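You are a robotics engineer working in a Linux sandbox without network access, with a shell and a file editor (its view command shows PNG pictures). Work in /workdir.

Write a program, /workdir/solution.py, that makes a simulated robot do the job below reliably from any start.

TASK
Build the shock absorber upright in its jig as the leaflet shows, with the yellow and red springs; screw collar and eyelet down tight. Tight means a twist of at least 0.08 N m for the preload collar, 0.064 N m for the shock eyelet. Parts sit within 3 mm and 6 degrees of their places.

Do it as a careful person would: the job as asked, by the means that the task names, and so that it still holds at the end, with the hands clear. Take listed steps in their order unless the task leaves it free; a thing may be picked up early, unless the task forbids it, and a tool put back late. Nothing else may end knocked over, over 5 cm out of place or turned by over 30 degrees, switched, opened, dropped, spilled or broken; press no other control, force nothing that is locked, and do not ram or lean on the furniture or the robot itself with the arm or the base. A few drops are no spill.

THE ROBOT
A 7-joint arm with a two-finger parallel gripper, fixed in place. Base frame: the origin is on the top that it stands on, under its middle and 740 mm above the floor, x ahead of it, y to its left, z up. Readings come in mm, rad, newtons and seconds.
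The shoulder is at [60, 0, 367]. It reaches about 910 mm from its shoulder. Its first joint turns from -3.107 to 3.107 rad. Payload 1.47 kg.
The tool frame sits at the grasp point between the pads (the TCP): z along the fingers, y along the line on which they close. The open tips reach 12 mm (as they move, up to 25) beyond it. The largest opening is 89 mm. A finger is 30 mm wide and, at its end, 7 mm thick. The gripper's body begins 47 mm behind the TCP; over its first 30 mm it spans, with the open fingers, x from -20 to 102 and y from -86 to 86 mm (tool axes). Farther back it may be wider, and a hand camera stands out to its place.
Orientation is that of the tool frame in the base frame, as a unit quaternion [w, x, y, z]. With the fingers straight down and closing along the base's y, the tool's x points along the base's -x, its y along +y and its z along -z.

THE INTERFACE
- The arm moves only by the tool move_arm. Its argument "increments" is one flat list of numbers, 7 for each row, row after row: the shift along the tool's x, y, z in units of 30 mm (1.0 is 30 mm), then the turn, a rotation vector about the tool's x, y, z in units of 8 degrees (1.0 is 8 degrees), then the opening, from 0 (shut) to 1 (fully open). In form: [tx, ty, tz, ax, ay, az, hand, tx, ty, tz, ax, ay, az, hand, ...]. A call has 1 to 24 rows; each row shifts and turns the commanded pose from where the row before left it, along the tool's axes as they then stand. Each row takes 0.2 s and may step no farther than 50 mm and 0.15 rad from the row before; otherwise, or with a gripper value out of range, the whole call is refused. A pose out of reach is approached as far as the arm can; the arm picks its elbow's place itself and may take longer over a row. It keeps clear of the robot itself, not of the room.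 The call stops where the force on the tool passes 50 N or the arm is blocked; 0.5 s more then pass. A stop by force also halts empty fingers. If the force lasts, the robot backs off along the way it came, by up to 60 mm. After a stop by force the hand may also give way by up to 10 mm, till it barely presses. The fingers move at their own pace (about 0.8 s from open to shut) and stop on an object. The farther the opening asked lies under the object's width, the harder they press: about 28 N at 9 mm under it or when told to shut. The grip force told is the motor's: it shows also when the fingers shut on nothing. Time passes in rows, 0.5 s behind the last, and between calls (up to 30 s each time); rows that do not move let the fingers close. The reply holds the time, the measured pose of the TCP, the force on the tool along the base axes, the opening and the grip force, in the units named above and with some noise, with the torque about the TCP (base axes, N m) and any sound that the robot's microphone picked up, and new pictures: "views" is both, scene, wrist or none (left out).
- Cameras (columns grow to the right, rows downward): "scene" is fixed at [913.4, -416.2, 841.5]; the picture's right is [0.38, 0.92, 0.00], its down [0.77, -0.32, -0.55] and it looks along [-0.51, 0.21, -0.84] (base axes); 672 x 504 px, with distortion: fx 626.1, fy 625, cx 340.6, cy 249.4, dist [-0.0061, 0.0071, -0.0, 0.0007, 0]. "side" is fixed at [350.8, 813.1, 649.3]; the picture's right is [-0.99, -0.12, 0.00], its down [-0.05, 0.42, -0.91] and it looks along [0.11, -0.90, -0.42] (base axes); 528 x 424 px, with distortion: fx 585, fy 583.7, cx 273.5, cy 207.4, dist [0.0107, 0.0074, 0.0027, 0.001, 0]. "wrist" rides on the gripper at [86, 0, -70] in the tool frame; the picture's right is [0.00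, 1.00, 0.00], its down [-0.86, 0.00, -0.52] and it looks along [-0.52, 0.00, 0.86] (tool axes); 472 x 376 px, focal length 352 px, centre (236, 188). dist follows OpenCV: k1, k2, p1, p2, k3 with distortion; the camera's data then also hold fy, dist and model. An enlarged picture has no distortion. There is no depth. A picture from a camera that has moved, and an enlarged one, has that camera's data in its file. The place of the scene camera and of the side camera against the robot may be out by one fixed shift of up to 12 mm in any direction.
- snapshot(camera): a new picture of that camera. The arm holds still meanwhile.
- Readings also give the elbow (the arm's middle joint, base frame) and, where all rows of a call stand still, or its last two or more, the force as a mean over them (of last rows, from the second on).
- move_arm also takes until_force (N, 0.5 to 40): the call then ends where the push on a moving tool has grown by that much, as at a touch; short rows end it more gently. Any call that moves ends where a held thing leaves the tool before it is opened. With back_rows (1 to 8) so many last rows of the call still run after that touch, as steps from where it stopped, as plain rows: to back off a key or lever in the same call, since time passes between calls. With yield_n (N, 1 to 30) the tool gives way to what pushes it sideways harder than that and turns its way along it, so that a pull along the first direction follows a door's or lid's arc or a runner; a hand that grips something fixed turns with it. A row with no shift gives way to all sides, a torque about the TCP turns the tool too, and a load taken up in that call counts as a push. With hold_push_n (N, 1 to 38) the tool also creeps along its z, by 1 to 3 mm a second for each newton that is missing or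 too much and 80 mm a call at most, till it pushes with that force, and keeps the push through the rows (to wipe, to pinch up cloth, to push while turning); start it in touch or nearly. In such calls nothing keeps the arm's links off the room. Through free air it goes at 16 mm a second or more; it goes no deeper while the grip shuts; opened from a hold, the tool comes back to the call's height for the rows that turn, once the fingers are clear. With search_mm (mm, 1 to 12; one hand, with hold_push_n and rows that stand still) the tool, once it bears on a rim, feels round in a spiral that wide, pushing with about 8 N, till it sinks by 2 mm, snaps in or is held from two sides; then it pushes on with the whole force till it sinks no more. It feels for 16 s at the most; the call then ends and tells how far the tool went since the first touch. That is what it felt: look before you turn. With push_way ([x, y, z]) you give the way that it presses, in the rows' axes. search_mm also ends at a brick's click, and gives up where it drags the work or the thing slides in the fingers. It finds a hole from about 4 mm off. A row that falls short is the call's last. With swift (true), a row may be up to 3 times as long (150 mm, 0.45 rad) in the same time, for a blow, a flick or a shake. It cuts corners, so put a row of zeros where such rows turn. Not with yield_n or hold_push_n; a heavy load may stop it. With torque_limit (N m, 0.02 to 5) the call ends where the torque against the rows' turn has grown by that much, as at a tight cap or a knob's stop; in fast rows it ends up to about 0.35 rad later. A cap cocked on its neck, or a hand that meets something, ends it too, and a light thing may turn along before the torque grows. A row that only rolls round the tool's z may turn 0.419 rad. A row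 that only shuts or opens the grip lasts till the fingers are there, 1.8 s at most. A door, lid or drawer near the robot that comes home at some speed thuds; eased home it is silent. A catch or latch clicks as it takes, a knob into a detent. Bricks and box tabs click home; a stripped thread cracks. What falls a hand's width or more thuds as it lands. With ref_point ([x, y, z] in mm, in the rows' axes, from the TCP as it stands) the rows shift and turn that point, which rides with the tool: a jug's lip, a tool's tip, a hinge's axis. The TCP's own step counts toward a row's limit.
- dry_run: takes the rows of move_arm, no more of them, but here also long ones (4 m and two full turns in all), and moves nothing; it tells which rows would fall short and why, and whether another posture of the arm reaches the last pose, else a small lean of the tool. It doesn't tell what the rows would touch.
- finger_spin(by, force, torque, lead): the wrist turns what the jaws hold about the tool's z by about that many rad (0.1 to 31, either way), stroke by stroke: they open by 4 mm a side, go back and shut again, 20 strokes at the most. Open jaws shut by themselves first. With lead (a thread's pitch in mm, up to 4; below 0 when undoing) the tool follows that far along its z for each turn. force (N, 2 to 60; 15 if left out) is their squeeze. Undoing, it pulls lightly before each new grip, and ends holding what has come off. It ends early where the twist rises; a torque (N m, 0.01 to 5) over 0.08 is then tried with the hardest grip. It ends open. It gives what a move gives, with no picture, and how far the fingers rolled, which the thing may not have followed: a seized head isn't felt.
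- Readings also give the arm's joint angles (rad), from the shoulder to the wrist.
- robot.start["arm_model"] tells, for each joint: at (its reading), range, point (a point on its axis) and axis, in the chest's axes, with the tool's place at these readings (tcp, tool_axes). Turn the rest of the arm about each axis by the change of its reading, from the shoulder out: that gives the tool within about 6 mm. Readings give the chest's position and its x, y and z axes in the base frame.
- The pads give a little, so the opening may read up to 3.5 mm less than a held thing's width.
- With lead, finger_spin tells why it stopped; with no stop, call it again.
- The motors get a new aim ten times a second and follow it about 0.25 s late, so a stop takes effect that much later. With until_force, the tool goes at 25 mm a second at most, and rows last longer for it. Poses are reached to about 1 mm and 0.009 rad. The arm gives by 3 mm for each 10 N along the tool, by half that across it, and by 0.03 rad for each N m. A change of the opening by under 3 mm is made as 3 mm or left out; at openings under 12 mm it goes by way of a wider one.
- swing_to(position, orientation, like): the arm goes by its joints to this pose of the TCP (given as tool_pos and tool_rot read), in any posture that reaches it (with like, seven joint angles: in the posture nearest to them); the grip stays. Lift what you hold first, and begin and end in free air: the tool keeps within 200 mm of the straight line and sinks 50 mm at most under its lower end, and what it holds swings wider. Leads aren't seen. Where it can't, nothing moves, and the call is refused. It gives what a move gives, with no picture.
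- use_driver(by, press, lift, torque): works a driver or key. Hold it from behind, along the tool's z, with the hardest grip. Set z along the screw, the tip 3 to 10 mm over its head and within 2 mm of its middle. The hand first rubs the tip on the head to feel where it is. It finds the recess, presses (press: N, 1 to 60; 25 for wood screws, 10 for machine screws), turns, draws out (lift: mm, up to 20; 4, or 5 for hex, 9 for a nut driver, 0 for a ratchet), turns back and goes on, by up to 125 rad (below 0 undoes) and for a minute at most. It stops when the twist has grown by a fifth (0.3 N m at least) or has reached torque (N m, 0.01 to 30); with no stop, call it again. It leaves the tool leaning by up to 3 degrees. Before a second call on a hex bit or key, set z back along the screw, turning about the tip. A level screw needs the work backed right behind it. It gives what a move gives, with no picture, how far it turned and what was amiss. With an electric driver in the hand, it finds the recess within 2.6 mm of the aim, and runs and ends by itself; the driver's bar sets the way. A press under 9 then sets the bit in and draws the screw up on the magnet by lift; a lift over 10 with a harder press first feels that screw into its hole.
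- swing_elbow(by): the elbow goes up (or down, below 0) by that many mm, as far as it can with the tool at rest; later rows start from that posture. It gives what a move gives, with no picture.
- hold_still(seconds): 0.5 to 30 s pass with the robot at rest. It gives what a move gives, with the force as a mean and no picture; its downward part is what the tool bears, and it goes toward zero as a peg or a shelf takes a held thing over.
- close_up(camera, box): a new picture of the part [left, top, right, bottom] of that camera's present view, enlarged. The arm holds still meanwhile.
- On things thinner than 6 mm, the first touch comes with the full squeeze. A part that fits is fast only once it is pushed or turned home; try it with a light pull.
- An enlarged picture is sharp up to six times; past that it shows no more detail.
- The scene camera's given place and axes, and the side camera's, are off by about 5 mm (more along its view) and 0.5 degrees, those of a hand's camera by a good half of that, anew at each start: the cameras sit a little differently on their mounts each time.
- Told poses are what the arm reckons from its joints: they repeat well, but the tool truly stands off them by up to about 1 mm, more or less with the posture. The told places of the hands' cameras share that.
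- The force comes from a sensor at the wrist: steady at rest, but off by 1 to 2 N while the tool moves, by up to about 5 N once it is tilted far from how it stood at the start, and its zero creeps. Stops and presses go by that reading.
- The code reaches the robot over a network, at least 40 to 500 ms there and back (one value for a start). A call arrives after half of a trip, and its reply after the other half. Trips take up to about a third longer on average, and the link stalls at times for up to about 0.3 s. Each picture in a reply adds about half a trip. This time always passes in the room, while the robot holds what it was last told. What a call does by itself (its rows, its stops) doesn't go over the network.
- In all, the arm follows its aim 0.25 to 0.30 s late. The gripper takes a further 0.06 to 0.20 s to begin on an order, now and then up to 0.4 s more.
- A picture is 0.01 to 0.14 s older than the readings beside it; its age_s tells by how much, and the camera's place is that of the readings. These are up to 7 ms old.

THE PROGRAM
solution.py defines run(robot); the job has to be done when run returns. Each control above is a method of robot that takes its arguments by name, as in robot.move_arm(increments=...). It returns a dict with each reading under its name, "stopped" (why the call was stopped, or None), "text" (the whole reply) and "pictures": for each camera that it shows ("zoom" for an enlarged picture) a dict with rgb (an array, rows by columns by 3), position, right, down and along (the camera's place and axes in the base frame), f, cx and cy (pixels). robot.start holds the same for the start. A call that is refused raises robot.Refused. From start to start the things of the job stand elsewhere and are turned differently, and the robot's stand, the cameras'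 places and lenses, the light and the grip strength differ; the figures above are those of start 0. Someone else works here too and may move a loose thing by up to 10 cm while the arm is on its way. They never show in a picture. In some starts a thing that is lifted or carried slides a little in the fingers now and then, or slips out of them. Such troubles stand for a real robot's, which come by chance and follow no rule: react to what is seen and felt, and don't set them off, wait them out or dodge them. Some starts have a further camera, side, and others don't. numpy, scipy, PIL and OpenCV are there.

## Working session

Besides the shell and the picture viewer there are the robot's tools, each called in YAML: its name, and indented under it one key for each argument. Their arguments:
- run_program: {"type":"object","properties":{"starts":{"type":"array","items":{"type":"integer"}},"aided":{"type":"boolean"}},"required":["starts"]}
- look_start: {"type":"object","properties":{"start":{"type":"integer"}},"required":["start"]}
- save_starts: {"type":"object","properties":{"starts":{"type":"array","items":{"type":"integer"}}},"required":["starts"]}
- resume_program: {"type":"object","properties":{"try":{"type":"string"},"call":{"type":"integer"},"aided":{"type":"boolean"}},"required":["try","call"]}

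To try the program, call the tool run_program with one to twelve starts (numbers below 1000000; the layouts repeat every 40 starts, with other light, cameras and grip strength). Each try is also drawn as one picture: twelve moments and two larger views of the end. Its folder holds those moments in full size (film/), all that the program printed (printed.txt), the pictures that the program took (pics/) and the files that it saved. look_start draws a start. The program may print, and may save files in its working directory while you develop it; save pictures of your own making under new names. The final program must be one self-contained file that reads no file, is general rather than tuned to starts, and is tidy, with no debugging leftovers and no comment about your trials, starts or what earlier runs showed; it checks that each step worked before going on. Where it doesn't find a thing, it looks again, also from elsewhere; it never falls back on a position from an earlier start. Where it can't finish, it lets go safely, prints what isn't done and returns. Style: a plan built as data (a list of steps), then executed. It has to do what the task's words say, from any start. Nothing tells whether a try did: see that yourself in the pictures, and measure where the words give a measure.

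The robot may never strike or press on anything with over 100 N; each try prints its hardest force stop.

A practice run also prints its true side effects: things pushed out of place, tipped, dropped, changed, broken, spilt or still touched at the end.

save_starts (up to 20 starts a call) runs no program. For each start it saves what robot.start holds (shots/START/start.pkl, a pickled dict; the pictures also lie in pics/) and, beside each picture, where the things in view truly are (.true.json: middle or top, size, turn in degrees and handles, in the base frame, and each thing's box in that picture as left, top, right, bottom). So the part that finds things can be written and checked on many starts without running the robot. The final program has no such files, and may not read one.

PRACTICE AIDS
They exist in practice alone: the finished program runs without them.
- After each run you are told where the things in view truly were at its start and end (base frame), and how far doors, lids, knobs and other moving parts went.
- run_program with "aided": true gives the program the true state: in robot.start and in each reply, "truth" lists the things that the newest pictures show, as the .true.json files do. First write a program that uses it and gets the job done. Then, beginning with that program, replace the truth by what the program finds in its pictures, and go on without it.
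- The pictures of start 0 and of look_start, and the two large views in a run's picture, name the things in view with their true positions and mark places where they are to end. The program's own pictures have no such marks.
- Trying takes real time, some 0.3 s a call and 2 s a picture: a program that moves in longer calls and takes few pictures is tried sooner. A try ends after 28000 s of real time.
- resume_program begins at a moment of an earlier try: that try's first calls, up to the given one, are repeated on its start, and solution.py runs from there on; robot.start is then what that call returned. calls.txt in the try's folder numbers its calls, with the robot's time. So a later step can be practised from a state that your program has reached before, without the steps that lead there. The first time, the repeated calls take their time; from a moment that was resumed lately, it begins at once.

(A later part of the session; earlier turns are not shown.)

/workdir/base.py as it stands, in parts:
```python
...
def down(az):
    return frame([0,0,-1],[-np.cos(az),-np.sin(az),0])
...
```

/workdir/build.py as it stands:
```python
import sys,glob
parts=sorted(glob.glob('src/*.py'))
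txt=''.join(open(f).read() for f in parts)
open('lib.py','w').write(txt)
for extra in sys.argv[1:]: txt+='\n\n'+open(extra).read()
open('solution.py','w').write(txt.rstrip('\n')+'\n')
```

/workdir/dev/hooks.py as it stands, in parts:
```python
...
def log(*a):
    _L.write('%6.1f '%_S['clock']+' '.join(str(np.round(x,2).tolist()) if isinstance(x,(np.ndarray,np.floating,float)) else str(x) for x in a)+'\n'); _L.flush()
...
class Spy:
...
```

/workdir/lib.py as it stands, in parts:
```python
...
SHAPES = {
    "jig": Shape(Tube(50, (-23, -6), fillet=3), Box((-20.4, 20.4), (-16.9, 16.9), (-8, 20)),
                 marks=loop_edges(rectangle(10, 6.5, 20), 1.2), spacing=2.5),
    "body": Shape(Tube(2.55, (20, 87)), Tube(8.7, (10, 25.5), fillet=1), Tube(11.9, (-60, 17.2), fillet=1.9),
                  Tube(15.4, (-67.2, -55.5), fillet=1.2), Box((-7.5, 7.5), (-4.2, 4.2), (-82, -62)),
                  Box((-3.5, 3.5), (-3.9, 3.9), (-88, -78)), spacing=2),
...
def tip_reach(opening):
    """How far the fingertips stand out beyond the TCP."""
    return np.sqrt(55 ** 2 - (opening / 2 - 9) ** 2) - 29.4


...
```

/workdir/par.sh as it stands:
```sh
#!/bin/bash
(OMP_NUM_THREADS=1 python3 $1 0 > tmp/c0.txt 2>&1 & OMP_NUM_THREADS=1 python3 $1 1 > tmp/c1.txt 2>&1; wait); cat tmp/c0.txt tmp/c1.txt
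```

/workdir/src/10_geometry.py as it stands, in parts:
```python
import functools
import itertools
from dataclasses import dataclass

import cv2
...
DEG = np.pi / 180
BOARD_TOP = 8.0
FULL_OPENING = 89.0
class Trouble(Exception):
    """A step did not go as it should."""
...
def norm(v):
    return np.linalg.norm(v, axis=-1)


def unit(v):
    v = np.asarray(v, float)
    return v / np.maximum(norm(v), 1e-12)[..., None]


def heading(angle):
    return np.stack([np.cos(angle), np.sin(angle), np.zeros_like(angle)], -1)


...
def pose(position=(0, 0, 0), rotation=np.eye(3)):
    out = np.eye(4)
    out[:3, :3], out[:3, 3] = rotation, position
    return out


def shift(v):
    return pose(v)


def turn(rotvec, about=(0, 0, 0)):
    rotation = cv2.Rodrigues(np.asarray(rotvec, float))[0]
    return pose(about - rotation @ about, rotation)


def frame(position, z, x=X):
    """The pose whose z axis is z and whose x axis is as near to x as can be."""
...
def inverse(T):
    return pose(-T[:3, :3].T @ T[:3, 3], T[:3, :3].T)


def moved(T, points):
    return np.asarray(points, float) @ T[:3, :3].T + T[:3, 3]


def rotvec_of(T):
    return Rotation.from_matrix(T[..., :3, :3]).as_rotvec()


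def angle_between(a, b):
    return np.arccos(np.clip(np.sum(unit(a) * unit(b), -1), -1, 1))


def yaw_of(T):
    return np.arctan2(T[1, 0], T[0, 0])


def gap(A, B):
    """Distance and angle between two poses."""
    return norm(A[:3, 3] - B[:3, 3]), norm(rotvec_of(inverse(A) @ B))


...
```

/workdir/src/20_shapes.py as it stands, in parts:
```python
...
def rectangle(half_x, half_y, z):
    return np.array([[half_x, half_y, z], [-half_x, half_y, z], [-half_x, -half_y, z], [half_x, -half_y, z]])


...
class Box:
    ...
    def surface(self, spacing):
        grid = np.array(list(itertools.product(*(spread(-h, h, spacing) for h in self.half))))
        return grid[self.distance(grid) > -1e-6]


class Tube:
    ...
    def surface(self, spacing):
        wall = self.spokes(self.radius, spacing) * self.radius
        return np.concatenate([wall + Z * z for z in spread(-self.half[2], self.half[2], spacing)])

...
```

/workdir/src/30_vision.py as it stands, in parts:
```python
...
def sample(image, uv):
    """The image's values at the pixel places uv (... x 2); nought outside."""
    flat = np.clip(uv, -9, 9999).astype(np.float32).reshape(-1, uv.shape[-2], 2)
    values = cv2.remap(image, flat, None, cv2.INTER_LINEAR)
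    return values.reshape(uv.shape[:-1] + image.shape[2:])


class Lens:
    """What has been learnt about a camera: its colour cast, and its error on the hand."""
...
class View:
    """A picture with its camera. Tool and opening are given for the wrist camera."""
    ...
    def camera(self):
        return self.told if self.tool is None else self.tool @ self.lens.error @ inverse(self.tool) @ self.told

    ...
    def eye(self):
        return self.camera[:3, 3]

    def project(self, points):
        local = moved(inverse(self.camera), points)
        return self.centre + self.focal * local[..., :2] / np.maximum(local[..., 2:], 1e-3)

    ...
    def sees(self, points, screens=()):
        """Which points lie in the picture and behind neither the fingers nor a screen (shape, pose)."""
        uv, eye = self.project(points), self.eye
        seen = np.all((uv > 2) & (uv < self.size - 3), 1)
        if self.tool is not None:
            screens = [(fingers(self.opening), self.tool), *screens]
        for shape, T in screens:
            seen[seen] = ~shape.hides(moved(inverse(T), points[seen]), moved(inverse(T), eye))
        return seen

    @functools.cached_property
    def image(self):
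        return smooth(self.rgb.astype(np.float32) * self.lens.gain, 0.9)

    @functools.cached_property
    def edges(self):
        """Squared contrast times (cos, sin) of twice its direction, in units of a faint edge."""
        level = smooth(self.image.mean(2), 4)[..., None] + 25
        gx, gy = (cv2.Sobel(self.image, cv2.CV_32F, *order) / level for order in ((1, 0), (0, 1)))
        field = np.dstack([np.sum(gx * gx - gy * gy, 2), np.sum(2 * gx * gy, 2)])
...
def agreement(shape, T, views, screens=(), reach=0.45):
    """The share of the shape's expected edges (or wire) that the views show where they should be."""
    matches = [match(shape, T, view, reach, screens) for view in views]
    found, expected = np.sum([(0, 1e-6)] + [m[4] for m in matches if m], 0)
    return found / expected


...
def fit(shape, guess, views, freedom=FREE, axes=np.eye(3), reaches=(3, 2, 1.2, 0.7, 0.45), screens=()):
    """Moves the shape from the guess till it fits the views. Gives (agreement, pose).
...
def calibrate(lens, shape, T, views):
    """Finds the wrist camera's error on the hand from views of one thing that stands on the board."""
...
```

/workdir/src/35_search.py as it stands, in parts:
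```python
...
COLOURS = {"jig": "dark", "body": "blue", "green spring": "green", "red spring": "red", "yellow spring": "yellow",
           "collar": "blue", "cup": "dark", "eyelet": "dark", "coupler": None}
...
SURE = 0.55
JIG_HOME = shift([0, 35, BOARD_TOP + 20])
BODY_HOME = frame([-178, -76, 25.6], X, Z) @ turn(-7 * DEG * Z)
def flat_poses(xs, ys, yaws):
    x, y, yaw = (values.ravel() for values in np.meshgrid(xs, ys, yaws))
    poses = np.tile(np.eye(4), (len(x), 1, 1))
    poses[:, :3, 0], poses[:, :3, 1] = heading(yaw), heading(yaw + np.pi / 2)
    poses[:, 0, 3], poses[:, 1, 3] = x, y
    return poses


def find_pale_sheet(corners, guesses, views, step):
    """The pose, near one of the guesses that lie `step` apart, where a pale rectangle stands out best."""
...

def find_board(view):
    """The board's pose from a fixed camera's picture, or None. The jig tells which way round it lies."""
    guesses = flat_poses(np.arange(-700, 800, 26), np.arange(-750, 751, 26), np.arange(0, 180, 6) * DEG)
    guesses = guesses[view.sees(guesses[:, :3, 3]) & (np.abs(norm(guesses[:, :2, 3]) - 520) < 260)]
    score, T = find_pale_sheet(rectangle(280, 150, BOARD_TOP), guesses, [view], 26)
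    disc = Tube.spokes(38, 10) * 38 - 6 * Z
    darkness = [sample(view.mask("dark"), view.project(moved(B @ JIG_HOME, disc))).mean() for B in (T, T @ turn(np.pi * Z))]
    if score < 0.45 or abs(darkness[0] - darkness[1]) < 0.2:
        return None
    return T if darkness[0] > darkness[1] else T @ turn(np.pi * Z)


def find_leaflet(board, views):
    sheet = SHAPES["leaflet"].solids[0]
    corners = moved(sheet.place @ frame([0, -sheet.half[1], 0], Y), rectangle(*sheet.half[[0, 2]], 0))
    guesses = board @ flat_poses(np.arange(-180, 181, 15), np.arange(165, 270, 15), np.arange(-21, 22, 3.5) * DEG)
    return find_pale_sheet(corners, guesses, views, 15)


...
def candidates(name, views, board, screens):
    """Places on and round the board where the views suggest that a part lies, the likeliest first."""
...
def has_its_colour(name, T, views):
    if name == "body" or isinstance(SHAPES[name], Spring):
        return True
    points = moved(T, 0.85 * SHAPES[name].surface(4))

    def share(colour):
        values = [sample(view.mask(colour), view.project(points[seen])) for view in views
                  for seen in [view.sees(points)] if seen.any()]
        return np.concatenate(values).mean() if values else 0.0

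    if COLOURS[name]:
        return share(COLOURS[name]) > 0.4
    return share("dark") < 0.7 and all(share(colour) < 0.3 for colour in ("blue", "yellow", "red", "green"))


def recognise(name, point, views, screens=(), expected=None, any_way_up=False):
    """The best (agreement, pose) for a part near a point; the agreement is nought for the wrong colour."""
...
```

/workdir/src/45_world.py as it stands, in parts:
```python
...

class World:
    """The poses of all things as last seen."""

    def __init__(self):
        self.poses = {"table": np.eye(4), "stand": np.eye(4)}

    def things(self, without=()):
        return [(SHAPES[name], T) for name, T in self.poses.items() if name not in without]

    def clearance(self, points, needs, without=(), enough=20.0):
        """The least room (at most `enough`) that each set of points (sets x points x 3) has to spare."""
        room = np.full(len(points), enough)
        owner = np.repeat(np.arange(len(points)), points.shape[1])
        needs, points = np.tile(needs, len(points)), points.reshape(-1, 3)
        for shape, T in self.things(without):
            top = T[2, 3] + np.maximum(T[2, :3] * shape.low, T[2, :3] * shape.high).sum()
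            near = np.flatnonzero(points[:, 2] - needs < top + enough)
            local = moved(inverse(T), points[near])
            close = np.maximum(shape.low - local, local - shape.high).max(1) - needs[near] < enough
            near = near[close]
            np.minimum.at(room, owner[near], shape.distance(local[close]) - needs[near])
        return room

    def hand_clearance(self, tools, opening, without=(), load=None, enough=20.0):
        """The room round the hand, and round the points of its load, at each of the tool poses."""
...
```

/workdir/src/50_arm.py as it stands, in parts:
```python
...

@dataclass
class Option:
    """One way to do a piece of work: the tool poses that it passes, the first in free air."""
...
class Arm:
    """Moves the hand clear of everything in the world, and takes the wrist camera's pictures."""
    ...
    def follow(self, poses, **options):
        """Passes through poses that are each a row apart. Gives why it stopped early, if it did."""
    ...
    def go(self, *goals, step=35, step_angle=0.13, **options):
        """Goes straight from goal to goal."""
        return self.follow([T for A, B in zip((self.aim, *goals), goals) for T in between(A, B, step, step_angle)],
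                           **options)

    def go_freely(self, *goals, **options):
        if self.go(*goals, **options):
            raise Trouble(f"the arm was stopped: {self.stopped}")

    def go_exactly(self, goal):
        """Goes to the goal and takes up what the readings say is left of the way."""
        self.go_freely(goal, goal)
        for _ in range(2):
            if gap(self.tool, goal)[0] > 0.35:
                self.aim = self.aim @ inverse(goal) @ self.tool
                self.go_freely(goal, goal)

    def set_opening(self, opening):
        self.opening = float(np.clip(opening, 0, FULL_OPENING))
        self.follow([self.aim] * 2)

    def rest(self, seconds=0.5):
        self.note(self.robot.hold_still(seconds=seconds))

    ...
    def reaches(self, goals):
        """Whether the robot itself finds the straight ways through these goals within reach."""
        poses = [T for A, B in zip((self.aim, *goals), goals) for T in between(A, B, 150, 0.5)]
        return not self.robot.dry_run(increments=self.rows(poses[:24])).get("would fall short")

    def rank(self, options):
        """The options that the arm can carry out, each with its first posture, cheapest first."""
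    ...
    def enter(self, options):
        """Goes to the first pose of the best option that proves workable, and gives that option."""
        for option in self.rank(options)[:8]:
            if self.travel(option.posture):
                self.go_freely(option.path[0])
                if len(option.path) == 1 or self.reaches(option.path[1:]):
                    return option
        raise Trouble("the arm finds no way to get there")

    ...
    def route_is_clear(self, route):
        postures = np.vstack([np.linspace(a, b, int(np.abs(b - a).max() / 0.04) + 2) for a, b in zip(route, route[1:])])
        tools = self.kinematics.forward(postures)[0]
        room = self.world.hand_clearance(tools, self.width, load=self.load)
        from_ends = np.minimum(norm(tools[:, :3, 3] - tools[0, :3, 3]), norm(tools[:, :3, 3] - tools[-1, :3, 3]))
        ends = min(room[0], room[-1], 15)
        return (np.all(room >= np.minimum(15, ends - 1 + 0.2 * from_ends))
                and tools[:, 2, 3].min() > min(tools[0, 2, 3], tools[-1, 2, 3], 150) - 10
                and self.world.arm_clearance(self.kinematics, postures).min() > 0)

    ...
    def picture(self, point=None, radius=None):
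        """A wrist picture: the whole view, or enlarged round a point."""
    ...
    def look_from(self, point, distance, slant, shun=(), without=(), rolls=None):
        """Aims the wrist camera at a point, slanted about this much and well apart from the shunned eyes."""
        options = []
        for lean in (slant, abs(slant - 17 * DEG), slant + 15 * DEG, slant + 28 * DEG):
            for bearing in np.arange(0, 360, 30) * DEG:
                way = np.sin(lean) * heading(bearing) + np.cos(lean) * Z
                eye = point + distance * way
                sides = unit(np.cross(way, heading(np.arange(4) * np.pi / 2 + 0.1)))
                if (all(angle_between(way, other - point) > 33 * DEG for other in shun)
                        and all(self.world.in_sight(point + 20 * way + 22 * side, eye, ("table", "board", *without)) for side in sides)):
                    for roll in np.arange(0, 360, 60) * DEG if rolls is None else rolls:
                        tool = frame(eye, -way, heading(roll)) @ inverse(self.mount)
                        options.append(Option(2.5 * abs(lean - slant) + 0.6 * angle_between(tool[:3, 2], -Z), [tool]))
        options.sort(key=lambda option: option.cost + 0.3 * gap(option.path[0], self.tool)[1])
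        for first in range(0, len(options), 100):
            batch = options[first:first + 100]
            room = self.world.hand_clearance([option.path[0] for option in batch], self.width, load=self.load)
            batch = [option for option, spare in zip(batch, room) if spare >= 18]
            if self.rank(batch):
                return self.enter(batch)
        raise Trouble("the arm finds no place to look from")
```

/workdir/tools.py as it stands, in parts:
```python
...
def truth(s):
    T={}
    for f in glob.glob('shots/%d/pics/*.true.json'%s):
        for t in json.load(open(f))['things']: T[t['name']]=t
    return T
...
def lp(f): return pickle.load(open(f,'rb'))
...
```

```bash
cd /workdir; python3 - <<'E'
s=open('src/35_search.py').read()
i=s.index('def find_board('); j=s.index('def find_leaflet(')
s=s[:i]+'''def find_board(views):
    """The board's pose, or None. The dark jig tells which way round it lies."""
    guesses = flat_poses(np.arange(-700, 800, 26), np.arange(-750, 751, 26), np.arange(0, 180, 6) * DEG)
    shown = np.any([view.sees(guesses[:, :3, 3]) for view in views], 0)
    score, T = find_pale_sheet(BOARD_CORNERS, guesses[shown & (np.abs(norm(guesses[:, :2, 3]) - 520) < 260)], views, 26)
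    patch = flat_poses(np.arange(-20, 21, 5), np.arange(50, 71, 5), [0.0])[:, :3, 3] + 22 * Z
    ways = (T, T @ turn(np.pi * Z))
    near, far = (np.median(colours_at(moved(way, patch), views)) for way in ways)
    if score > 0.4 and min(near, far) < 0.78 * max(near, far):
        return ways[0] if near < far else ways[1]
    return None


def refine_board(board, views):
    steps = np.arange(-32, 33, 8)
    return find_pale_sheet(BOARD_CORNERS, board @ flat_poses(steps, steps, steps / 560), views, 8)[1]


def colours_at(points, views):
    """The colours in which the views show these points; black if they show none."""
    found = [sample(view.rgb.astype(np.float32), view.project(points[seen]))
             for view in views for seen in [view.sees(points)] if seen.any()]
    return np.concatenate(found or [np.zeros((1, 3))])


'''+s[j:]
s=s.replace('JIG_HOME =','BOARD_CORNERS = rectangle(280, 150, BOARD_TOP)\nJIG_HOME =')
s=s.replace('''    if name == "body" or isinstance(SHAPES[name], Spring):
        return True''','''    if name in ("jig", "body") or isinstance(SHAPES[name], Spring):
        return True''')
s=s.replace('''        return share(COLOURS[name]) > 0.4
''','''        return share(COLOURS[name]) > (0.7 if name == "cup" else 0.45)
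''')
s=s.replace('''    return find_pale_sheet(corners, guesses, views, 15)''','''    return find_pale_sheet(corners, guesses, views, 15)[1]''')
open('src/35_search.py','w').write(s)

s=open('src/30_vision.py').read()
s=s.replace('''    def project(self, points):''','''    def from_hand(self):
        """The same view with the tool frame in place of the base frame."""
        view = copy.copy(self)
        view.told, view.tool = inverse(self.tool) @ self.told, np.eye(4)
        return view

    def project(self, points):''')
open('src/30_vision.py','w').write(s)
s=open('src/10_geometry.py').read()
s=s.replace('import functools','import copy\nimport functools')
open('src/10_geometry.py','w').write(s)

s=open('src/45_world.py').read()
s=s.replace('''        self.poses = {"table": np.eye(4), "stand": np.eye(4)}
''','''        self.poses = {"table": np.eye(4), "stand": np.eye(4)}
        self.stack = ["jig"]

    def move(self, name, T):
        """Notes a thing's new pose; what is stacked on it goes along."""
        if name in self.stack and name in self.poses:
            change = T @ inverse(self.poses[name])
            for upper in self.stack[self.stack.index(name) + 1:]:
                self.poses[upper] = change @ self.poses[upper]
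        self.poses[name] = T
''')
s=s.replace('''    def clearance(self''','''    def screens(self, name, point=None, within=130):
        """The things that may hide a part, or those of them near a point."""
        return [(shape, T) for shape, T in self.things((name, *GROUND))
                if point is None or shape.distance(moved(inverse(T), point)) < within]

    def clearance(self''')
s=s.replace('''class World:
    """The poses of all things as last seen."""''','''GROUND = ("table", "board")


class World:
    """The poses of all things as last seen, and the stack of those that are assembled, from the jig up."""''')
open('src/45_world.py','w').write(s)
s=open('src/50_arm.py').read()
s=s.replace('''("table", "board", *without)) for side''','''(*GROUND, *without)) for side''')
s=s.replace('''        return (np.all(room >=''','''        return (room[-1] > 0 and np.all(room >=''')
open('src/50_arm.py','w').write(s)
E
cat > src/60_scout.py <<'E'
# ---------------------------------------------------------------- finding things

LOOSE = ("body", "green spring", "red spring", "yellow spring", "collar", "cup", "eyelet", "coupler")
OVER_THE_BOARD = ((190, 70), (190, -80), (0, -80), (-190, -80), (-190, 70), (0, 70))
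ROUND_THE_BOARD = ((330, 120), (330, -110), (100, -150), (-100, -150), (-330, -110), (-330, 120), (-100, 150), (100, 150))


class Scout:
    """Keeps the world up to date with the cameras."""

    def __init__(self, robot, arm, world):
        self.robot, self.arm, self.world = robot, arm, world
        self.fixed_views = []
        self.handled = set()

    def overview(self, points, distance=400):
        """Whole wrist pictures from above those of the points that the arm can look at."""
        views = []
        for point in points:
            with contextlib.suppress(NoWay):
                self.arm.look_from(point, distance, 12 * DEG, without=self.world.stack)
                views.append(self.arm.picture())
        return views

    def find_bench(self):
        """Finds the board and the leaflet roughly: by the fixed cameras, failing that by the wrist camera."""
        cameras = [name for name in self.robot.start["pictures"] if name != "wrist"]
        self.fixed_views = [View(self.robot.start["pictures"]["scene"], Lens())]
        board = find_board(self.fixed_views)
        self.arm.set_opening(FULL_OPENING)
        self.arm.rise_to(380)
        wrist_views = []
        for bearing in np.array([0, -40, 40, -80, 80, -120, 120]) * DEG:
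            if board is None:
                wrist_views += self.overview([450 * heading(bearing)], 560)
                self.fixed_views = [View(self.robot.snapshot(camera=name)["pictures"][name], Lens()) for name in cameras]
                board = find_board(self.fixed_views + wrist_views)
        if board is None:
            raise Trouble("the kit's board is nowhere to be seen")
        self.world.poses.update(board=board, fittings=board, jig=board @ JIG_HOME,
                                leaflet=find_leaflet(board, self.fixed_views + wrist_views))

    def calibrate_camera(self):
        """Learns the wrist camera's colour cast from the grey board, and its error on the hand from the jig."""
        arm, board = self.arm, self.world.poses["board"]
        arm.lens.error = np.eye(4)
        views = self.overview([self.world.poses["jig"][:3, 3]])
        grid = flat_poses(np.arange(-120, 121, 8), np.arange(-90, 91, 8), [0.0])[:, :3, 3] + BOARD_TOP * Z
        colours = colours_at(moved(board, grid), views) + 1
        arm.lens.gain = np.median(colours.mean(1, keepdims=True) / colours, 0).astype(np.float32)
        fits = [recognise("jig", point, views) for point in candidates("jig", views, board, ())[:2]]
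        score, jig = max(fits, key=lambda found: found[0], default=(0, None))
        if score < 0.4:
            raise Trouble("the jig is not to be seen")
        self.world.move("jig", jig)
        middle, views = jig[:3, 3], []
        for distance, slant, roll in ((330, 5, 90), (330, 5, -90), (200, 25, -90), (200, 25, 0), (200, 25, 90), (200, 25, 180)):
            rolls = np.arctan2(middle[1], middle[0]) + (roll + np.array([-20, 0, 20])) * DEG
            with contextlib.suppress(NoWay):
                arm.look_from(middle, distance, slant * DEG, without=("jig",), rolls=rolls)
                views.append(arm.picture(middle, 70))
        jig = calibrate(arm.lens, SHAPES["jig"], jig, views)
        if len(views) < 4 or min(agreement(SHAPES["jig"], jig, [view]) for view in views) < SURE:
            raise Trouble("the wrist camera's views of the jig do not agree")
        self.world.move("jig", jig)

    def survey(self):
        """Looks over the whole board and finds every thing that is not yet assembled."""
        poses = self.world.poses
        views = self.overview(moved(poses["board"], [(x, y, 15) for x, y in OVER_THE_BOARD]))
        poses["board"] = poses["fittings"] = refine_board(poses["board"], views)
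        poses["leaflet"] = find_leaflet(poses["board"], self.fixed_views + views)
        poses.setdefault("body", poses["board"] @ BODY_HOME)
        doubtful = [name for name in ("jig", *LOOSE) if name not in self.world.stack[1:] and not self.spot(name, views)]
        for name in doubtful:
            self.search(name, views)

    def spot(self, name, views):
        """Looks for a thing in wide views, first where it last was. Tells whether it is beyond doubt."""
        last = self.world.poses.pop(name, None)
        places = [] if last is None else [(last[:3, 3], last)]
        places += [(point, None) for point in candidates(name, views, self.world.poses["board"], self.screens(name))[:2]]
        if last is not None:
            self.world.poses[name] = last
        for point, expected in places:
            score, T = recognise(name, point, views, self.screens(name, point), expected, name in self.handled)
            if score > (SURE if name in ("jig", "body") else 0.68):
                self.world.move(name, T)
                return True
        return False

    def screens(self, name, point=None):
        """What may hide a thing; the stack does not count for the jig, since it goes where the jig goes."""
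        if name == "jig":
            return self.world.screens(self.world.stack, point)
        return self.world.screens([name], point)

    def confirm(self, name, point, expected=None):
        """Takes two close looks at a place. Tells whether the thing is there, and if so notes its pose."""
        size = norm(SHAPES[name].high[1:])
        near = [name, "fittings", *(self.world.stack if point[2] > 55 or name == "jig" else ())]
        slant = (50 if point[2] > 55 else 28) * DEG
        views = []
        with contextlib.suppress(NoWay):
            for _ in range(2):
                self.arm.look_from(point, 205 + 0.5 * size, slant, [view.eye for view in views], near)
                views.append(self.arm.picture(point, size + (22 if expected is not None else 32)))
        if not views:
            return False
        screens = self.screens(name, point)
        score, T = recognise(name, point, views, screens, expected, name in self.handled)
        if score < SURE or min(agreement(SHAPES[name], T, [view], screens) for view in views) < SURE - 0.1:
            return False
        self.world.move(name, T)
        return True

    def search(self, name, views=None):
        """Looks for a thing all over the board, then round it."""
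        board = self.world.poses["board"]
        tried = []
        for stations in (OVER_THE_BOARD, ROUND_THE_BOARD):
            views = views or self.overview(moved(board, [(x, y, 15) for x, y in stations]))
            for point in candidates(name, views, board, self.screens(name)):
                if all(norm(point - other) > 15 for other in tried):
                    tried.append(point)
                    score, T = recognise(name, point, views, self.screens(name, point), None, name in self.handled)
                    if self.confirm(name, T[:3, 3] if score > 0.4 else point, T if score > 0.4 else None):
                        return
            views = None
        raise Trouble(f"the {name} is nowhere to be seen")

    def locate(self, name):
        """Measures a thing's pose closely, searching for it if it is no longer where it was."""
        last = self.world.poses.get(name)
        if last is None or not self.confirm(name, last[:3, 3], last):
            self.search(name)
        return self.world.poses[name]


E
cat > src/70_grips.py <<'E'
# ---------------------------------------------------------------- grips and seats

@dataclass(frozen=True, eq=False)
class Grip:
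    """A pose of the tool in a part's frame, and the width that the fingers close on."""
    tool: np.ndarray
    width: float
    cost: float


def grip_pose(lean, height, x, z):
    """The tool leaning against the part's axis, whose point at this height lies at (x, 0, z) in the tool.

    With a lean above nought the camera is on the low side."""
    return frame(height * Z, -Z, -X) @ turn(-lean * DEG * Y) @ shift([-x, 0, -z])


def corner_pose(lean, height, width):
    """A grip on a flat round thing: the fingers' lowest corner is at this height, close by the axis."""
    inset = np.interp(abs(lean), [0, 30], [15.3, 2.0])
    x = np.copysign(15.3 - inset * np.cos(lean * DEG), lean)
    return grip_pose(lean, height, x, tip_reach(width) + inset * np.sin(abs(lean) * DEG))


def ring_grips(width, lowest, usual):
    return [Grip(corner_pose(lean, lowest + rise, width), width, abs(lean - usual) / 40 + 0.4 * rise)
            for lean in (usual, usual - 7, -22, 0, 22) for rise in (0, 1.5, 3)]


def spring_grips(length):
    upright = [Grip(grip_pose(lean, length / 2 - 10, 0, 15), 36, abs(lean + 33) / 40) for lean in (-33, -42, -20, 0)]
    sideways = [Grip(grip_pose(lean, height, 0, 15), 36, 0.6 + abs(lean - 45) / 150 + abs(height - length / 6) / 60)
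                for lean in (45, 60, 75, 90, -90, -75, -62) for height in {0, length / 2 - 17.5}]
    return upright + sideways


GRIPS = {
    "body": [Grip(turn(roll * DEG * Z) @ grip_pose(lean, height, 0, 18), 23.8, abs(lean - 42) / 50 + abs(height + 23) / 20)
             for lean in (42, 55, 70) for height in (-23, -17) for roll in range(0, 180, 15)],
    "collar": ring_grips(41, -4.5, -36),
    "yellow spring": spring_grips(35),
    "coupler": ring_grips(37.8, -4.0, -33),
    "red spring": spring_grips(70),
    "cup": ring_grips(37.8, -3.5, -33),
    "eyelet": [Grip(frame(8 * Z, Y, side * Z) @ turn(skew * DEG * Z) @ corner_pose(lean, -3.2 + rise, 21), 21,
                    abs(lean + 40) / 60 + 0.5 * (side < 0) + abs(skew) / 25 + 0.4 * rise)
               for side in (1, -1) for lean in (-40, -25, 0, 20) for skew in (0, -25, 25) for rise in (0, 1.5)],
}

# Heights of the parts' middles over the body's middle (the body's: over the jig's), as they come to rest.
SEATS = {"body": 87, "collar": -42.5, "yellow spring": -28.5, "coupler": -8, "red spring": 30, "cup": 67, "eyelet": 97.5}


def symmetries(name):
    """The turns after which a part serves as it did before."""
    spins = [turn(angle * DEG * Z) for angle in range(0, 360, 180 if name in ("body", "eyelet") else 15)]
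    return spins + ([turn(np.pi * X) @ spin for spin in spins] if isinstance(SHAPES[name], Spring) else [])


@dataclass(frozen=True)
class Thread:
    """How a threaded part is screwed down: its pitch, its travel from where it rests, and how it is gripped."""
    pitch: float
    travel: float
    width: float
    grip_height: float
    leans: tuple
    strokes: tuple
    piece: float


THREADS = {"collar": Thread(1.5, 6, 41, -45, (42, 38, 50, 60), (120, 80, 60, 40), 20),
           "eyelet": Thread(1.0, 5, 10, 104, (0, 15, -15), (180,), 30)}


E
cat > src/80_worker.py <<'E'
# ---------------------------------------------------------------- handling

def raised_by(T, height):
    return shift(height * Z) @ T


class Worker:
    """Picks the parts up, puts them on the stack and screws them down."""

    def __init__(self, robot):
        self.world = World()
        self.arm = Arm(robot, self.world)
        self.scout = Scout(robot, self.arm, self.world)
        self.held = None

    def clear_options(self, options, opening, without, load=None, least=1.5):
        """The options whose paths leave the hand room; the tighter ones are made dearer."""
        if not options:
            return []
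        poses = np.array([option.path for option in options])
        room = self.world.hand_clearance(poses.reshape(-1, 4, 4), opening, without, load, 10.0)
        room = room.reshape(poses.shape[:2]).min(1)
        return [replace(option, cost=option.cost + 0.1 * (10 - spare)) for option, spare in zip(options, room) if spare >= least]

    # ---- where a part belongs

    def base_of(self, name):
        return "jig" if name == "body" else "body"

    def seat(self, name):
        T = self.world.poses[self.base_of(name)] @ shift(SEATS[name] * Z)
        return frame(T[:3, 3], T[:3, 2], self.world.poses["jig"][:3, 0])

    def way_on(self, name):
        """How far above its seat a part is just clear of the jig or of the rod."""
        return SHAPES[self.base_of(name)].high[2] - SEATS[name] - SHAPES[name].low[2]

    def seating_error(self, name):
        """How far a part is beside and above its seat, and how much it leans."""
        T = inverse(self.seat(name)) @ self.world.poses[name]
        lean = angle_between(T[:3, 2], Z)
        return norm(T[:2, 3]), T[2, 3], min(lean, np.pi - lean) if isinstance(SHAPES[name], Spring) else lean

    def is_seated(self, name):
        beside, above, lean = self.seating_error(name)
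        screwed = THREADS[name].travel if name in THREADS else 0
        return beside < 2.7 and -2.5 - screwed < above < 2.0 and lean < 5.5 * DEG

    def seating_options(self, name, part_in_hand, width):
        """Ways to bring the held part down on its seat; the detail is the part's turn on the seat."""
        seat, to_tool, way = self.seat(name), inverse(part_in_hand), self.way_on(name)
        options = [Option(0, [seat @ shift(height * Z) @ spin @ to_tool for height in np.linspace(way + 25, -1, 5)], spin)
                   for spin in symmetries(name) if (spin @ to_tool)[2, 2] < 0.3]
        return self.clear_options(options, width + 12, [name], least=0.5)

    # ---- picking up

    def grasp_options(self, name):
        """Ways to grip a part where it lies; the detail is the grip and the opening to come with."""
        part, options = self.world.poses[name], []
        beside, above, _ = self.seating_error(name)
        lift = max(75, self.way_on(name) - above + 15) if beside < 15 else 75
        for grip in GRIPS[name]:
            for spin in symmetries(name):
                tool = part @ spin @ grip.tool
                if tool[2, 2] < -0.4:
                    options.append(Option(grip.cost + 0.8 * abs(tool[2, 1]), [tool], grip))
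        things = [other for other in self.world.poses if other not in GROUND]
        room = self.world.hand_clearance([option.path[0] for option in options], GRIPS[name][0].width, things, enough=3.0)
        options = [option for option, spare in zip(options, room) if spare >= 1.0]
        found = []
        for margin, extra in ((16, 0), (8, 0.6)):
            opening = GRIPS[name][0].width + margin
            room = self.world.hand_clearance([option.path[0] for option in options], opening, things, enough=3.0)
            paths = [Option(option.cost + extra, [raised_by(option.path[0], h) for h in (lift, 40, 15, 0)], (option.detail, opening))
                     for option, spare in zip(options, room) if spare >= 1.0]
            found += self.clear_options(paths, opening, [name, *GROUND])
        return sorted(found, key=lambda option: option.cost)

    def fit_for_seating(self, name, options):
        """Those grasps from which the part can go straight on to its seat, with the cost of that added."""
        costs = {}
        for grip in list(dict.fromkeys(option.detail[0] for option in options))[:14]:
            ranked = self.arm.rank(self.seating_options(name, inverse(grip.tool), grip.width))
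            if ranked:
                costs[grip] = ranked[0].cost
        return [replace(option, cost=option.cost + costs[option.detail[0]]) for option in options if option.detail[0] in costs]

    def pick(self, name, options):
        arm, shape, planned = self.arm, SHAPES[name], self.world.poses[name]
        arm.set_opening(max(option.detail[1] for option in options))
        option = arm.enter(sorted(options, key=lambda option: option.cost)[:160])
        grip, opening = option.detail
        arm.set_opening(opening)
        view = arm.picture(planned[:3, 3], norm(shape.high[1:]) + 14)
        score, part = fit(shape, planned, [view], (2, 2, 0.02, 1e-3, 1e-3, 1e-3), screens=self.scout.screens(name, planned[:3, 3]))
        if score < SURE - 0.15 or gap(part, planned)[0] > 5:
            raise Trouble(f"the {name} is no longer where it was")
        above, *_, goal = (part @ inverse(planned) @ T for T in option.path)
        if arm.go(raised_by(goal, 12), step=5, until_force=7) or arm.go(goal, step=2, until_force=7):
            if gap(arm.tool, goal)[0] > 2:
                arm.go(above)
                raise Trouble(f"the fingers met something on the way to the {name}")
        self.scout.handled.add(name)
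        arm.set_opening(0)
        if abs(arm.width - grip.width + 1) > 4:
            arm.set_opening(opening)
            arm.go(above)
            raise Trouble(f"the fingers did not close on the {name} as they should")
        in_hand = inverse(arm.tool) @ part
        in_hand[1, 3] -= (inverse(goal) @ part)[1, 3] * 0 + (inverse(arm.tool) @ goal @ [0, 0, 18, 1])[1]
        self.take(name, in_hand)
        arm.go_freely(raised_by(goal, 6), step=3)
        arm.go_freely(above, step=15)
        self.measure_in_hand()

    def take(self, name, in_hand):
        self.world.poses.pop(name, None)
        self.held = name, in_hand
        self.arm.load = moved(in_hand, SHAPES[name].surface(6))

    def measure_in_hand(self):
        """Sees how the part sits between the fingers, where it may have slid or swung."""
        name, in_hand = self.held
        shape, freedom = SHAPES[name], (2, 0.5, 2, 0.02, 0.1, 0.02)
        view = self.arm.picture(moved(self.arm.tool, in_hand[:3, 3]), norm(shape.high[1:]) + 8).from_hand()
        score, T = fit(shape, in_hand, [view], freedom, reaches=(2, 1.2, 0.7, 0.45))
        self.take(name, T)
        return score

    def let_go(self, width):
        name, in_hand = self.held
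        self.world.poses[name] = self.arm.tool @ in_hand
        self.held = self.arm.load = None
        self.arm.set_opening(width)

    # ---- putting on

    def measure_base(self, name):
        """Measures the jig or the body from either side of the pose that the hand is in."""
        arm, base, middle = self.arm, self.base_of(name), self.arm.aim
        guess = self.world.poses[base]
        target, radius = (guess[:3, 3], 60) if base == "jig" else (moved(guess, 30 * Z), 70)
        views, screens = [], self.world.screens([base], guess[:3, 3], 60)
        for side in (1, -1):
            stations = [middle @ shift([0, side * offset, -back]) for offset, back in ((55, 25), (50, 0), (30, 0), (12, 0))]
            room = self.world.hand_clearance(stations, arm.width, load=arm.load)
            station = next((T for T, spare in zip(stations, room) if spare > 8 and arm.reaches([T])), middle)
            arm.go_freely(station, station)
            views.append(arm.picture(target, radius))
            screens.append((SHAPES[name], arm.tool @ self.held[1]))
            arm.go_freely(middle)
        freedom = (10, 10, 1, 1e-3, 1e-3, 1) if base == "jig" else (5, 5, 0.3, 0.02, 0.02, 0.02)
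        score, T = fit(SHAPES[base], guess, views, freedom, screens=screens)
        if score < SURE - 0.15:
            raise Trouble(f"the {base} is no longer where it was")
        self.world.move(base, T)

    def put_on(self, name):
        arm = self.arm
        width = arm.width
        spin = arm.enter(self.seating_options(name, self.held[1], width)).detail
        self.measure_base(name)

        def tool_at(height, aside=(0, 0, 0)):
            return shift(aside) @ self.seat(name) @ shift(height * Z) @ spin @ inverse(self.held[1])

        entry = self.way_on(name) + 6
        arm.go_freely(tool_at(entry + 10))
        self.measure_in_hand()
        arm.go_exactly(tool_at(entry))
        ahead = unit(np.cross(arm.tool[:3, 1], Z))
        start = entry
        for u, v in NUDGES:
            aside = u * ahead + v * arm.tool[:3, 1]
            arm.go_freely(tool_at(start, aside), step=3)
            arm.go(tool_at(-2.5, aside), step=2.5 if name != "eyelet" else 1.2, until_force=5)
            height = (inverse(self.seat(name)) @ arm.tool @ self.held[1])[2, 3]
            if height < 1.8:
                break
            start = min(entry, height + 4)
            arm.go_freely(shift((start - height) * Z) @ arm.aim, step=3)
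            self.measure_in_hand()
        else:
            arm.go_freely(tool_at(entry + 10), step=8)
            raise Trouble(f"the {name} does not go down on to its seat")
        above = shift((entry + 20) * self.seat(name)[:3, 2]) @ arm.aim
        self.let_go(width + 13)
        arm.go_freely(above, step=15)

    def assemble(self, name):
        """Puts a part on the stack and checks that it sits there."""
        self.scout.locate(name)
        if not self.is_seated(name):
            options = self.fit_for_seating(name, self.grasp_options(name))
            if not options:
                raise NoWay(f"there is no room to grip the {name}")
            self.pick(name, options)
            self.put_on(name)
            self.arm.set_opening(FULL_OPENING)
            self.scout.locate(name)
            if not self.is_seated(name):
                raise Trouble(f"the {name} does not sit as it should")
        self.world.stack.append(name)

    # ---- screwing down

    def stroke_options(self, name):
        """Clockwise strokes round the part's axis; the detail is the stroke's angle."""
        thread, part = THREADS[name], self.world.poses[name]
        body = self.world.poses["body"]
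        middle = part[:3, 3] + part[:3, 2] * (body[2, 3] + thread.grip_height - part[2, 3])
        axis = frame(middle, body[:3, 2], part[:3, 0])
        options = []
        for lean, stroke, spin in itertools.product(thread.leans, thread.strokes, symmetries(name)):
            poses = [axis @ turn(angle * DEG * Z) @ spin @ grip_pose(lean, 0, 0, 16) for angle in np.linspace(0, stroke, 9)]
            cost = abs(lean - thread.leans[0]) / 25 + (thread.strokes[0] - stroke) / 50
            options.append(Option(cost, [poses[0] @ shift(-60 * Z), poses[0] @ shift(-25 * Z), *poses], (axis, stroke)))
        options.sort(key=lambda option: option.cost)
        for first in range(0, len(options), 96):
            batch = self.clear_options(options[first:first + 96], thread.width + 16, [name], least=2.5)
            if self.arm.rank(batch):
                return batch
        raise NoWay(f"there is no room to turn the {name}")

    def twist(self, axis):
        """The torque that the hand feels about an axis, against a clockwise turn."""
        lever = (self.arm.tool - axis)[:3, 3] / 1000
        return (self.arm.torque + np.cross(lever, self.arm.force)) @ axis[:3, 2]

    def tighten(self, name, torque):
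        """Screws a part down in strokes till it resists with well over the torque asked."""
        arm, thread = self.arm, THREADS[name]
        self.scout.locate(name)
        arm.set_opening(thread.width + 16)
        option = arm.enter(self.stroke_options(name))
        axis, stroke = option.detail
        end = option.path[2]

        def tool_at(angle):
            """The hand's pose this many degrees before the stroke's end."""
            return axis @ shift(thread.pitch * angle / 360 * Z) @ turn(angle * DEG * Z) @ inverse(axis) @ end

        def swing(start, stop, **options):
            count = int(np.ceil(abs(stop - start) / 7))
            return arm.follow([tool_at(angle) for angle in np.linspace(start, stop, count + 1)[1:]], **options)

        if arm.go(end, step=5, until_force=7):
            arm.go(option.path[0])
            raise Trouble(f"the fingers met something on the way to the {name}")
        angles = np.arange(0, stroke + 1, thread.piece)
        idle = [self.twist(axis)]
        for start, stop in zip(angles, angles[1:]):
            swing(start, stop)
            idle.append(self.twist(axis))
        twist = turned = 0
        while twist < 2.5 * torque and turned < 360 * (thread.travel / thread.pitch + 2):
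            angle, creep = stroke, self.twist(axis) - idle[-1]
            arm.set_opening(0)
            while angle > 0 and twist < 2.5 * torque:
                step = min(angle, thread.piece if twist < 0.7 * torque else 4)
                swing(angle, angle - step)
                angle, turned = angle - step, turned + step
                twist = self.twist(axis) - creep - np.interp(angle, angles, idle)
            if twist > torque:
                swing(angle, angle + 3)
                angle += 3
            arm.set_opening(thread.width + 16)
            if twist < 2.5 * torque:
                swing(angle, stroke)
        arm.go_freely(arm.aim @ shift(-60 * Z), step=15)
        arm.set_opening(FULL_OPENING)
        self.scout.locate(name)
        if twist < 2.5 * torque or self.seating_error(name)[1] > 2 - thread.travel:
            raise Trouble(f"the {name} is not screwed down tight")

    def stand_clear(self):
        self.arm.rise_to(330)


NUDGES = [(0, 0), (0, 0), (0.9, 0), (-0.9, 0), (0, 0.9), (0, -0.9), (1.8, 0), (-1.8, 0), (1, 1.4), (-1, -1.4), (-1, 1.4), (1, -1.4)]


E
cat > src/90_plan.py <<'E'
# ---------------------------------------------------------------- the plan

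@dataclass(frozen=True)
class Step:
    text: str
    action: str
    arguments: tuple = ()


PLAN = [
    Step("find the kit's board", "scout.find_bench"),
    Step("check the wrist camera against the jig", "scout.calibrate_camera"),
    Step("find the parts", "scout.survey"),
    Step("stand the body in the jig", "assemble", ("body",)),
    Step("put the preload collar on", "assemble", ("collar",)),
    Step("screw the preload collar down tight", "tighten", ("collar", 0.08)),
    Step("put the yellow spring on", "assemble", ("yellow spring",)),
    Step("put the spring coupler on", "assemble", ("coupler",)),
    Step("put the red spring on", "assemble", ("red spring",)),
    Step("put the spring cup on", "assemble", ("cup",)),
    Step("put the eyelet on", "assemble", ("eyelet",)),
    Step("screw the eyelet down tight", "tighten", ("eyelet", 0.064)),
    Step("take the hand away", "stand_clear"),
]
ATTEMPTS = 3


def carry_out(worker, step):
    """Tries a step till it has worked. Tells whether it has."""
    for _ in range(ATTEMPTS):
        try:
            operator.attrgetter(step.action)(worker)(*step.arguments)
            return True
        except Trouble as trouble:
            print(f"{step.text}: {trouble}")
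            if worker.held:
                return False
    return False


def run(robot):
    worker = Worker(robot)
    for number, step in enumerate(PLAN):
        if not carry_out(worker, step):
            print("Not done: " + "; ".join(rest.text for rest in PLAN[number:]))
            return
    print("The shock absorber is built.")
E
python3 - <<'E'
s=open('/workdir/src/10_geometry.py').read()
s=s.replace('import copy\n','import contextlib\nimport copy\n').replace('import itertools\nfrom dataclasses import dataclass','import itertools\nimport operator\nfrom dataclasses import dataclass, replace')
open('/workdir/src/10_geometry.py','w').write(s)
s=open('/workdir/src/45_world.py').read()
s=s.replace('''    def screens(self, name, point=None, within=130):
        """The things that may hide a part, or those of them near a point."""
        return [(shape, T) for shape, T in self.things((name, *GROUND))''','''    def screens(self, without, point=None, within=130):
        """The things that may hide others, or those of them near a point."""
        return [(shape, T) for shape, T in self.things((*without, *GROUND))''')
open('/workdir/src/45_world.py','w').write(s)
s=open('/workdir/src/50_arm.py').read()
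s=s.replace('''@dataclass
class Option''','''class NoWay(Trouble):
    """The arm cannot get there."""


@dataclass
class Option''')
s=s.replace('raise Trouble("the arm finds no','raise NoWay("the arm finds no')
s=s.replace('''    def set_opening(''','''    def rise_to(self, height):
        self.go_freely(shift(max(height - self.aim[2, 3], 0) * Z) @ self.aim)

    def set_opening(''')
open('/workdir/src/50_arm.py','w').write(s)
s=open('/workdir/src/30_vision.py').read()
s=s.replace('''    @functools.cached_property
    def image(self):''','''    @functools.cached_property
    def image(self):''')
E
cat >> dev/hooks.py <<'E'
def _p(T):
    return '%s ax%s yaw%.1f'%(np.round(T[:3,3],1).tolist(),np.round(T[:3,2],3).tolist(),np.degrees(yaw_of(T)))
def _tr(n):
    t=_S['truth'].get(n); return '' if not t else ' TRUE %s tilt%s yaw%s'%(t['centre'],t.get('tilt'),t.get('yaw'))
_NAME={id(v):k for k,v in SHAPES.items()}; _D={'depth':0}
def _wrap(owner,name,after=None):
    f=getattr(owner,name) if owner else globals()[name]
    def g(*a,**k):
        if owner:
            old=_S['tag']; _S['tag']=name+':'+str(a[1] if len(a)>1 and isinstance(a[1],str) else ''); log('>>',_S['tag'])
        t0=time.process_time()
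        if not owner: _D['depth']+=1
        try: r=f(*a,**k)
        except Trouble as e: log('!!',name,e); raise
        finally:
            if owner: _S['tag']=old
            else: _D['depth']-=1
        if after and _D['depth']==0: after(r,a,k,time.process_time()-t0)
        return r
    if owner: setattr(owner,name,g)
    else: globals()[name]=g
def _rec(kind,shape,score,T,views,guess=None):
    with open('fits.pkl','ab') as f: pickle.dump(dict(kind=kind,name=shape,score=score,T=T,guess=guess,views=[v.number for v in views],hand=any(v.tool is not None and np.allclose(v.tool,np.eye(4)) for v in views),tag=_S['tag'],clock=_S['clock']),f)
def _fit(r,a,k,t):
    n=_NAME.get(id(a[0]),'?'); log(' fit',n,'%.2f'%r[0],_p(r[1]),'d',(r[1]-a[1])[:3,3],'r',np.degrees(rotvec_of(r[1]@inverse(a[1]))),_tr(n)); _rec('fit',n,r[0],r[1],a[2],a[1])
def _recog(r,a,k,t):
    log(' rec',a[0],'%.2f'%r[0],_p(r[1]),'%.1fs'%t,_tr(a[0])); _rec('rec',a[0],r[0],r[1],a[2][:3])
_wrap(None,'fit',_fit); _wrap(None,'recognise',_recog)
for _n in ('find_bench','calibrate_camera','survey','search','confirm'): _wrap(Scout,_n)
for _n in ('assemble','pick','put_on','tighten','measure_base','measure_in_hand','set_down','recover'):
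    if hasattr(Worker,_n): _wrap(Worker,_n)
for _n in ('grasp_options','fit_for_seating','stroke_options'): _wrap(Worker,_n,lambda r,a,k,t: log(' options',len(r),'%.1fs'%t))
def _se(self,name,_f=Worker.seating_error):
    r=_f(self,name)
    if r[0]<30: log(' seating',name,'beside %.1f above %.1f lean %.1f'%(r[0],r[1],np.degrees(r[2])))
    return r
Worker.seating_error=_se
def _tw(self,axis,_f=Worker.twist):
    r=_f(self,axis); log(' twist %.3f'%r); return r
Worker.twist=_tw
def _en(self,options,_f=Arm.enter):
    r=_f(self,options)
    if len(r.path)>1: log(' entered cost %.2f'%r.cost,'of',len(options),'last',_p(r.path[-1]),'x',r.path[-1][:3,0],[(round(d.cost,2),round(np.degrees(np.arctan2(-d.tool[2,0],-d.tool[2,2])))) if isinstance(d,Grip) else d for d in (r.detail if isinstance(r.detail,tuple) else ()) if not isinstance(d,np.ndarray)])
    return r
Arm.enter=_en
_run=run
def run(robot):
    try: _run(Spy(robot))
    except Exception:
        log(traceback.format_exc()); print('CRASH',traceback.format_exc()[-600:])
    log('END real %.0f cpu %.0f'%(time.time()-_t0,time.process_time()))
E
python3 build.py dev/hooks.py; cat > tmp/g.py <<'E'
import sys; sys.path.insert(0,'.')
from off import *
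from tools import lp,truth
for s in range(int(sys.argv[1]),39,2):
    if s==19: continue
    st=lp('shots/%d/start.pkl'%s); T=truth(s)
    B=find_board([View(st['pictures']['scene'],Lens())])
    b=T.get('shock jig')
    print(s,None if B is None else np.round(norm((B@JIG_HOME)[:2,3]-b['centre'][:2])) if b else '?',end='; ')
E
./par.sh tmp/g.py
```

```text
0 9.0; 2 4.0; 4 8.0; 6 ?; 8 12.0; 10 12.0; 12 26.0; 14 6.0; 16 9.0; 18 18.0; 20 10.0; 22 11.0; 24 14.0; 26 9.0; 28 9.0; 30 17.0; 32 9.0; 34 9.0; 36 ?; 38 36.0; 1 ?; 3 17.0; 5 20.0; 7 18.0; 9 16.0; 11 15.0; 13 16.0; 15 4.0; 17 11.0; 21 6.0; 23 9.0; 25 18.0; 27 8.0; 29 18.0; 31 11.0; 33 ?; 35 10.0; 37 12.0; 
```

```bash
cd /workdir; cat > tmp/g.py <<'E'
import sys; sys.path.insert(0,'.')
from off import *
from tools import lp,truth
for s in (6,36,1,33):
    st=lp('shots/%d/start.pkl'%s); T=truth(s)
    v=View(st['pictures']['scene'],Lens())
    B=find_board([v])
    print(s,list(T),[np.round(moved(inverse(B),T[k]['centre'])) for k in ('shock body','long green spring') if k in T])
    patch = flat_poses(np.arange(-20, 21, 5), np.arange(50, 71, 5), [0.0])[:, :3, 3] + 22 * Z
    print([np.median(colours_at(moved(w,patch),[v])) for w in (B,B@turn(np.pi*Z))])
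E
python3 tmp/g.py; sed -i 's/        in_hand\[1, 3\] -= (inverse(goal) @ part)\[1, 3\] \* 0 + /        in_hand[1, 3] -= /' src/80_worker.py; python3 build.py dev/hooks.py
```

```text
6 ['shock body', 'short spring', 'spring coupler', 'long red spring', 'spring cup', 'preload collar', 'shock eyelet'] [array([-172.,  -77.,   26.])]
[np.float32(68.296875), np.float32(193.04883)]
36 ['shock body', 'short spring', 'spring coupler', 'long red spring', 'spring cup', 'preload collar', 'shock eyelet', 'shock leaflet'] [array([-169.,  -75.,   26.])]
[np.float32(66.53223), np.float32(163.77344)]
1 ['shock body', 'short spring', 'spring coupler', 'long red spring', 'spring cup', 'preload collar', 'shock eyelet', 'long green spring', 'shock kit board'] [array([-175.,  -53.,   26.]), array([213.,  84.,  43.])]
[np.float32(97.75), np.float32(211.90625)]
33 ['shock body', 'short spring', 'spring coupler', 'long red spring', 'spring cup', 'preload collar', 'shock eyelet', 'long green spring', 'shock kit board'] [array([-177.,  -81.,   26.]), array([210.,  59.,  43.])]
[np.float32(62.603516), np.float32(169.95703)]
```

run_program:
  starts: [7,0]
  aided: true

```text
start 7: the program ran to its end; ended at 117 s after 89 calls; force stops 0; side effects: none; picture: runs/023_start7/film.png
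truly, at the start (base frame, mm): shock body middle [628.0, 236.0, 26.0], turned -90.0 degrees; short spring middle [630.0, 13.0, 26.0], turned -22.0 degrees; spring coupler middle [428.0, 284.0, 15.0], turned 99.0 degrees; long red spring middle [266.0, 299.0, 43.0], turned -175.0 degrees; spring cup middle [308.0, 32.0, 15.0], turned 102.0 degrees; preload collar middle [546.0, 100.0, 15.0], turned 36.0 degrees; shock eyelet middle [272.0, 213.0, 14.0], turned 49.0 degrees; shock kit board middle [450.0, 160.0, 12.0], turned 180.0 degrees; long green spring middle [240.0, 100.0, 43.0], turned 180.0 degrees; shock jig middle [450.0, 125.0, 28.0], turned 180.0 degrees
truly, at the end (base frame, mm): shock body middle [628.0, 236.0, 26.0], turned -90.0 degrees; short spring middle [630.0, 13.0, 26.0], turned -22.0 degrees; spring coupler middle [428.0, 284.0, 15.0], turned 99.0 degrees; long red spring middle [266.0, 299.0, 43.0], turned -175.0 degrees; spring cup middle [308.0, 32.0, 15.0], turned 102.0 degrees; preload collar middle [546.0, 100.0, 15.0], turned 36.0 degrees; shock eyelet middle [272.0, 213.0, 14.0], turned 49.0 degrees; shock jig middle [450.0, 125.0, 28.0], turned 180.0 degrees; shock kit board middle [450.0, 160.0, 12.0], turned 180.0 degrees; long green spring middle [240.0, 100.0, 43.0], turned 180.0 degrees; shock leaflet middle [371.0, -166.0, 133.0], turned 173.0 degrees
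check the wrist camera against the jig: the jig is not to be seen
check the wrist camera against the jig: the wrist camera's views of the jig do not agree
stand the body in the jig: there is no room to grip the body
stand the body in the jig: there is no room to grip the body
stand the body in the jig: there is no room to grip the body
Not done: stand the body in the jig; put the preload collar on; screw the preload collar down tight; put the yellow spring on; put the spring coupler on; put the red spring on; put the spring cup on; put the eyelet on; screw the eyelet down tight; take the hand away

start 0: the program ran to its end; ended at 16 s after 12 calls; force stops 0; side effects: none; picture: runs/023_start0/film.png
truly, at the start (base frame, mm): shock body middle [611.0, -348.0, 26.0], turned -135.0 degrees; short spring middle [549.0, -159.0, 22.0], turned 127.0 degrees; spring coupler middle [521.0, -379.0, 15.0], turned 79.0 degrees; long red spring middle [282.0, -91.0, 43.0], turned 162.0 degrees; spring cup middle [402.0, -98.0, 15.0], turned 169.0 degrees; preload collar middle [220.0, -268.0, 15.0], turned -121.0 degrees; shock eyelet middle [540.0, -220.0, 14.0], turned -114.0 degrees; long green spring middle [240.0, -170.0, 43.0], turned 135.0 degrees; shock kit board middle [431.0, -276.0, 12.0], turned 135.0 degrees; shock jig middle [407.0, -300.0, 28.0], turned 135.0 degrees
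truly, at the end (base frame, mm): shock body middle [611.0, -348.0, 26.0], turned -135.0 degrees; short spring middle [549.0, -159.0, 22.0], turned 127.0 degrees; spring coupler middle [521.0, -379.0, 15.0], turned 79.0 degrees; long red spring middle [282.0, -91.0, 43.0], turned 162.0 degrees; spring cup middle [402.0, -98.0, 15.0], turned 169.0 degrees; preload collar middle [220.0, -268.0, 15.0], turned -121.0 degrees; shock eyelet middle [540.0, -220.0, 14.0], turned -114.0 degrees; shock jig middle [407.0, -300.0, 28.0], turned 135.0 degrees; shock kit board middle [431.0, -276.0, 12.0], turned 135.0 degrees; long green spring middle [240.0, -170.0, 43.0], turned 135.0 degrees; shock leaflet middle [150.0, -481.0, 133.0], turned 128.0 degrees
check the wrist camera against the jig: the jig is not to be seen
check the wrist camera against the jig: the jig is not to be seen
check the wrist camera against the jig: the jig is not to be seen
Not done: check the wrist camera against the jig; find the parts; stand the body in the jig; put the preload collar on; screw the preload collar down tight; put the yellow spring on; put the spring coupler on; put the red spring on; put the spring cup on; put the eyelet on; screw the eyelet down tight; take the hand away
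```

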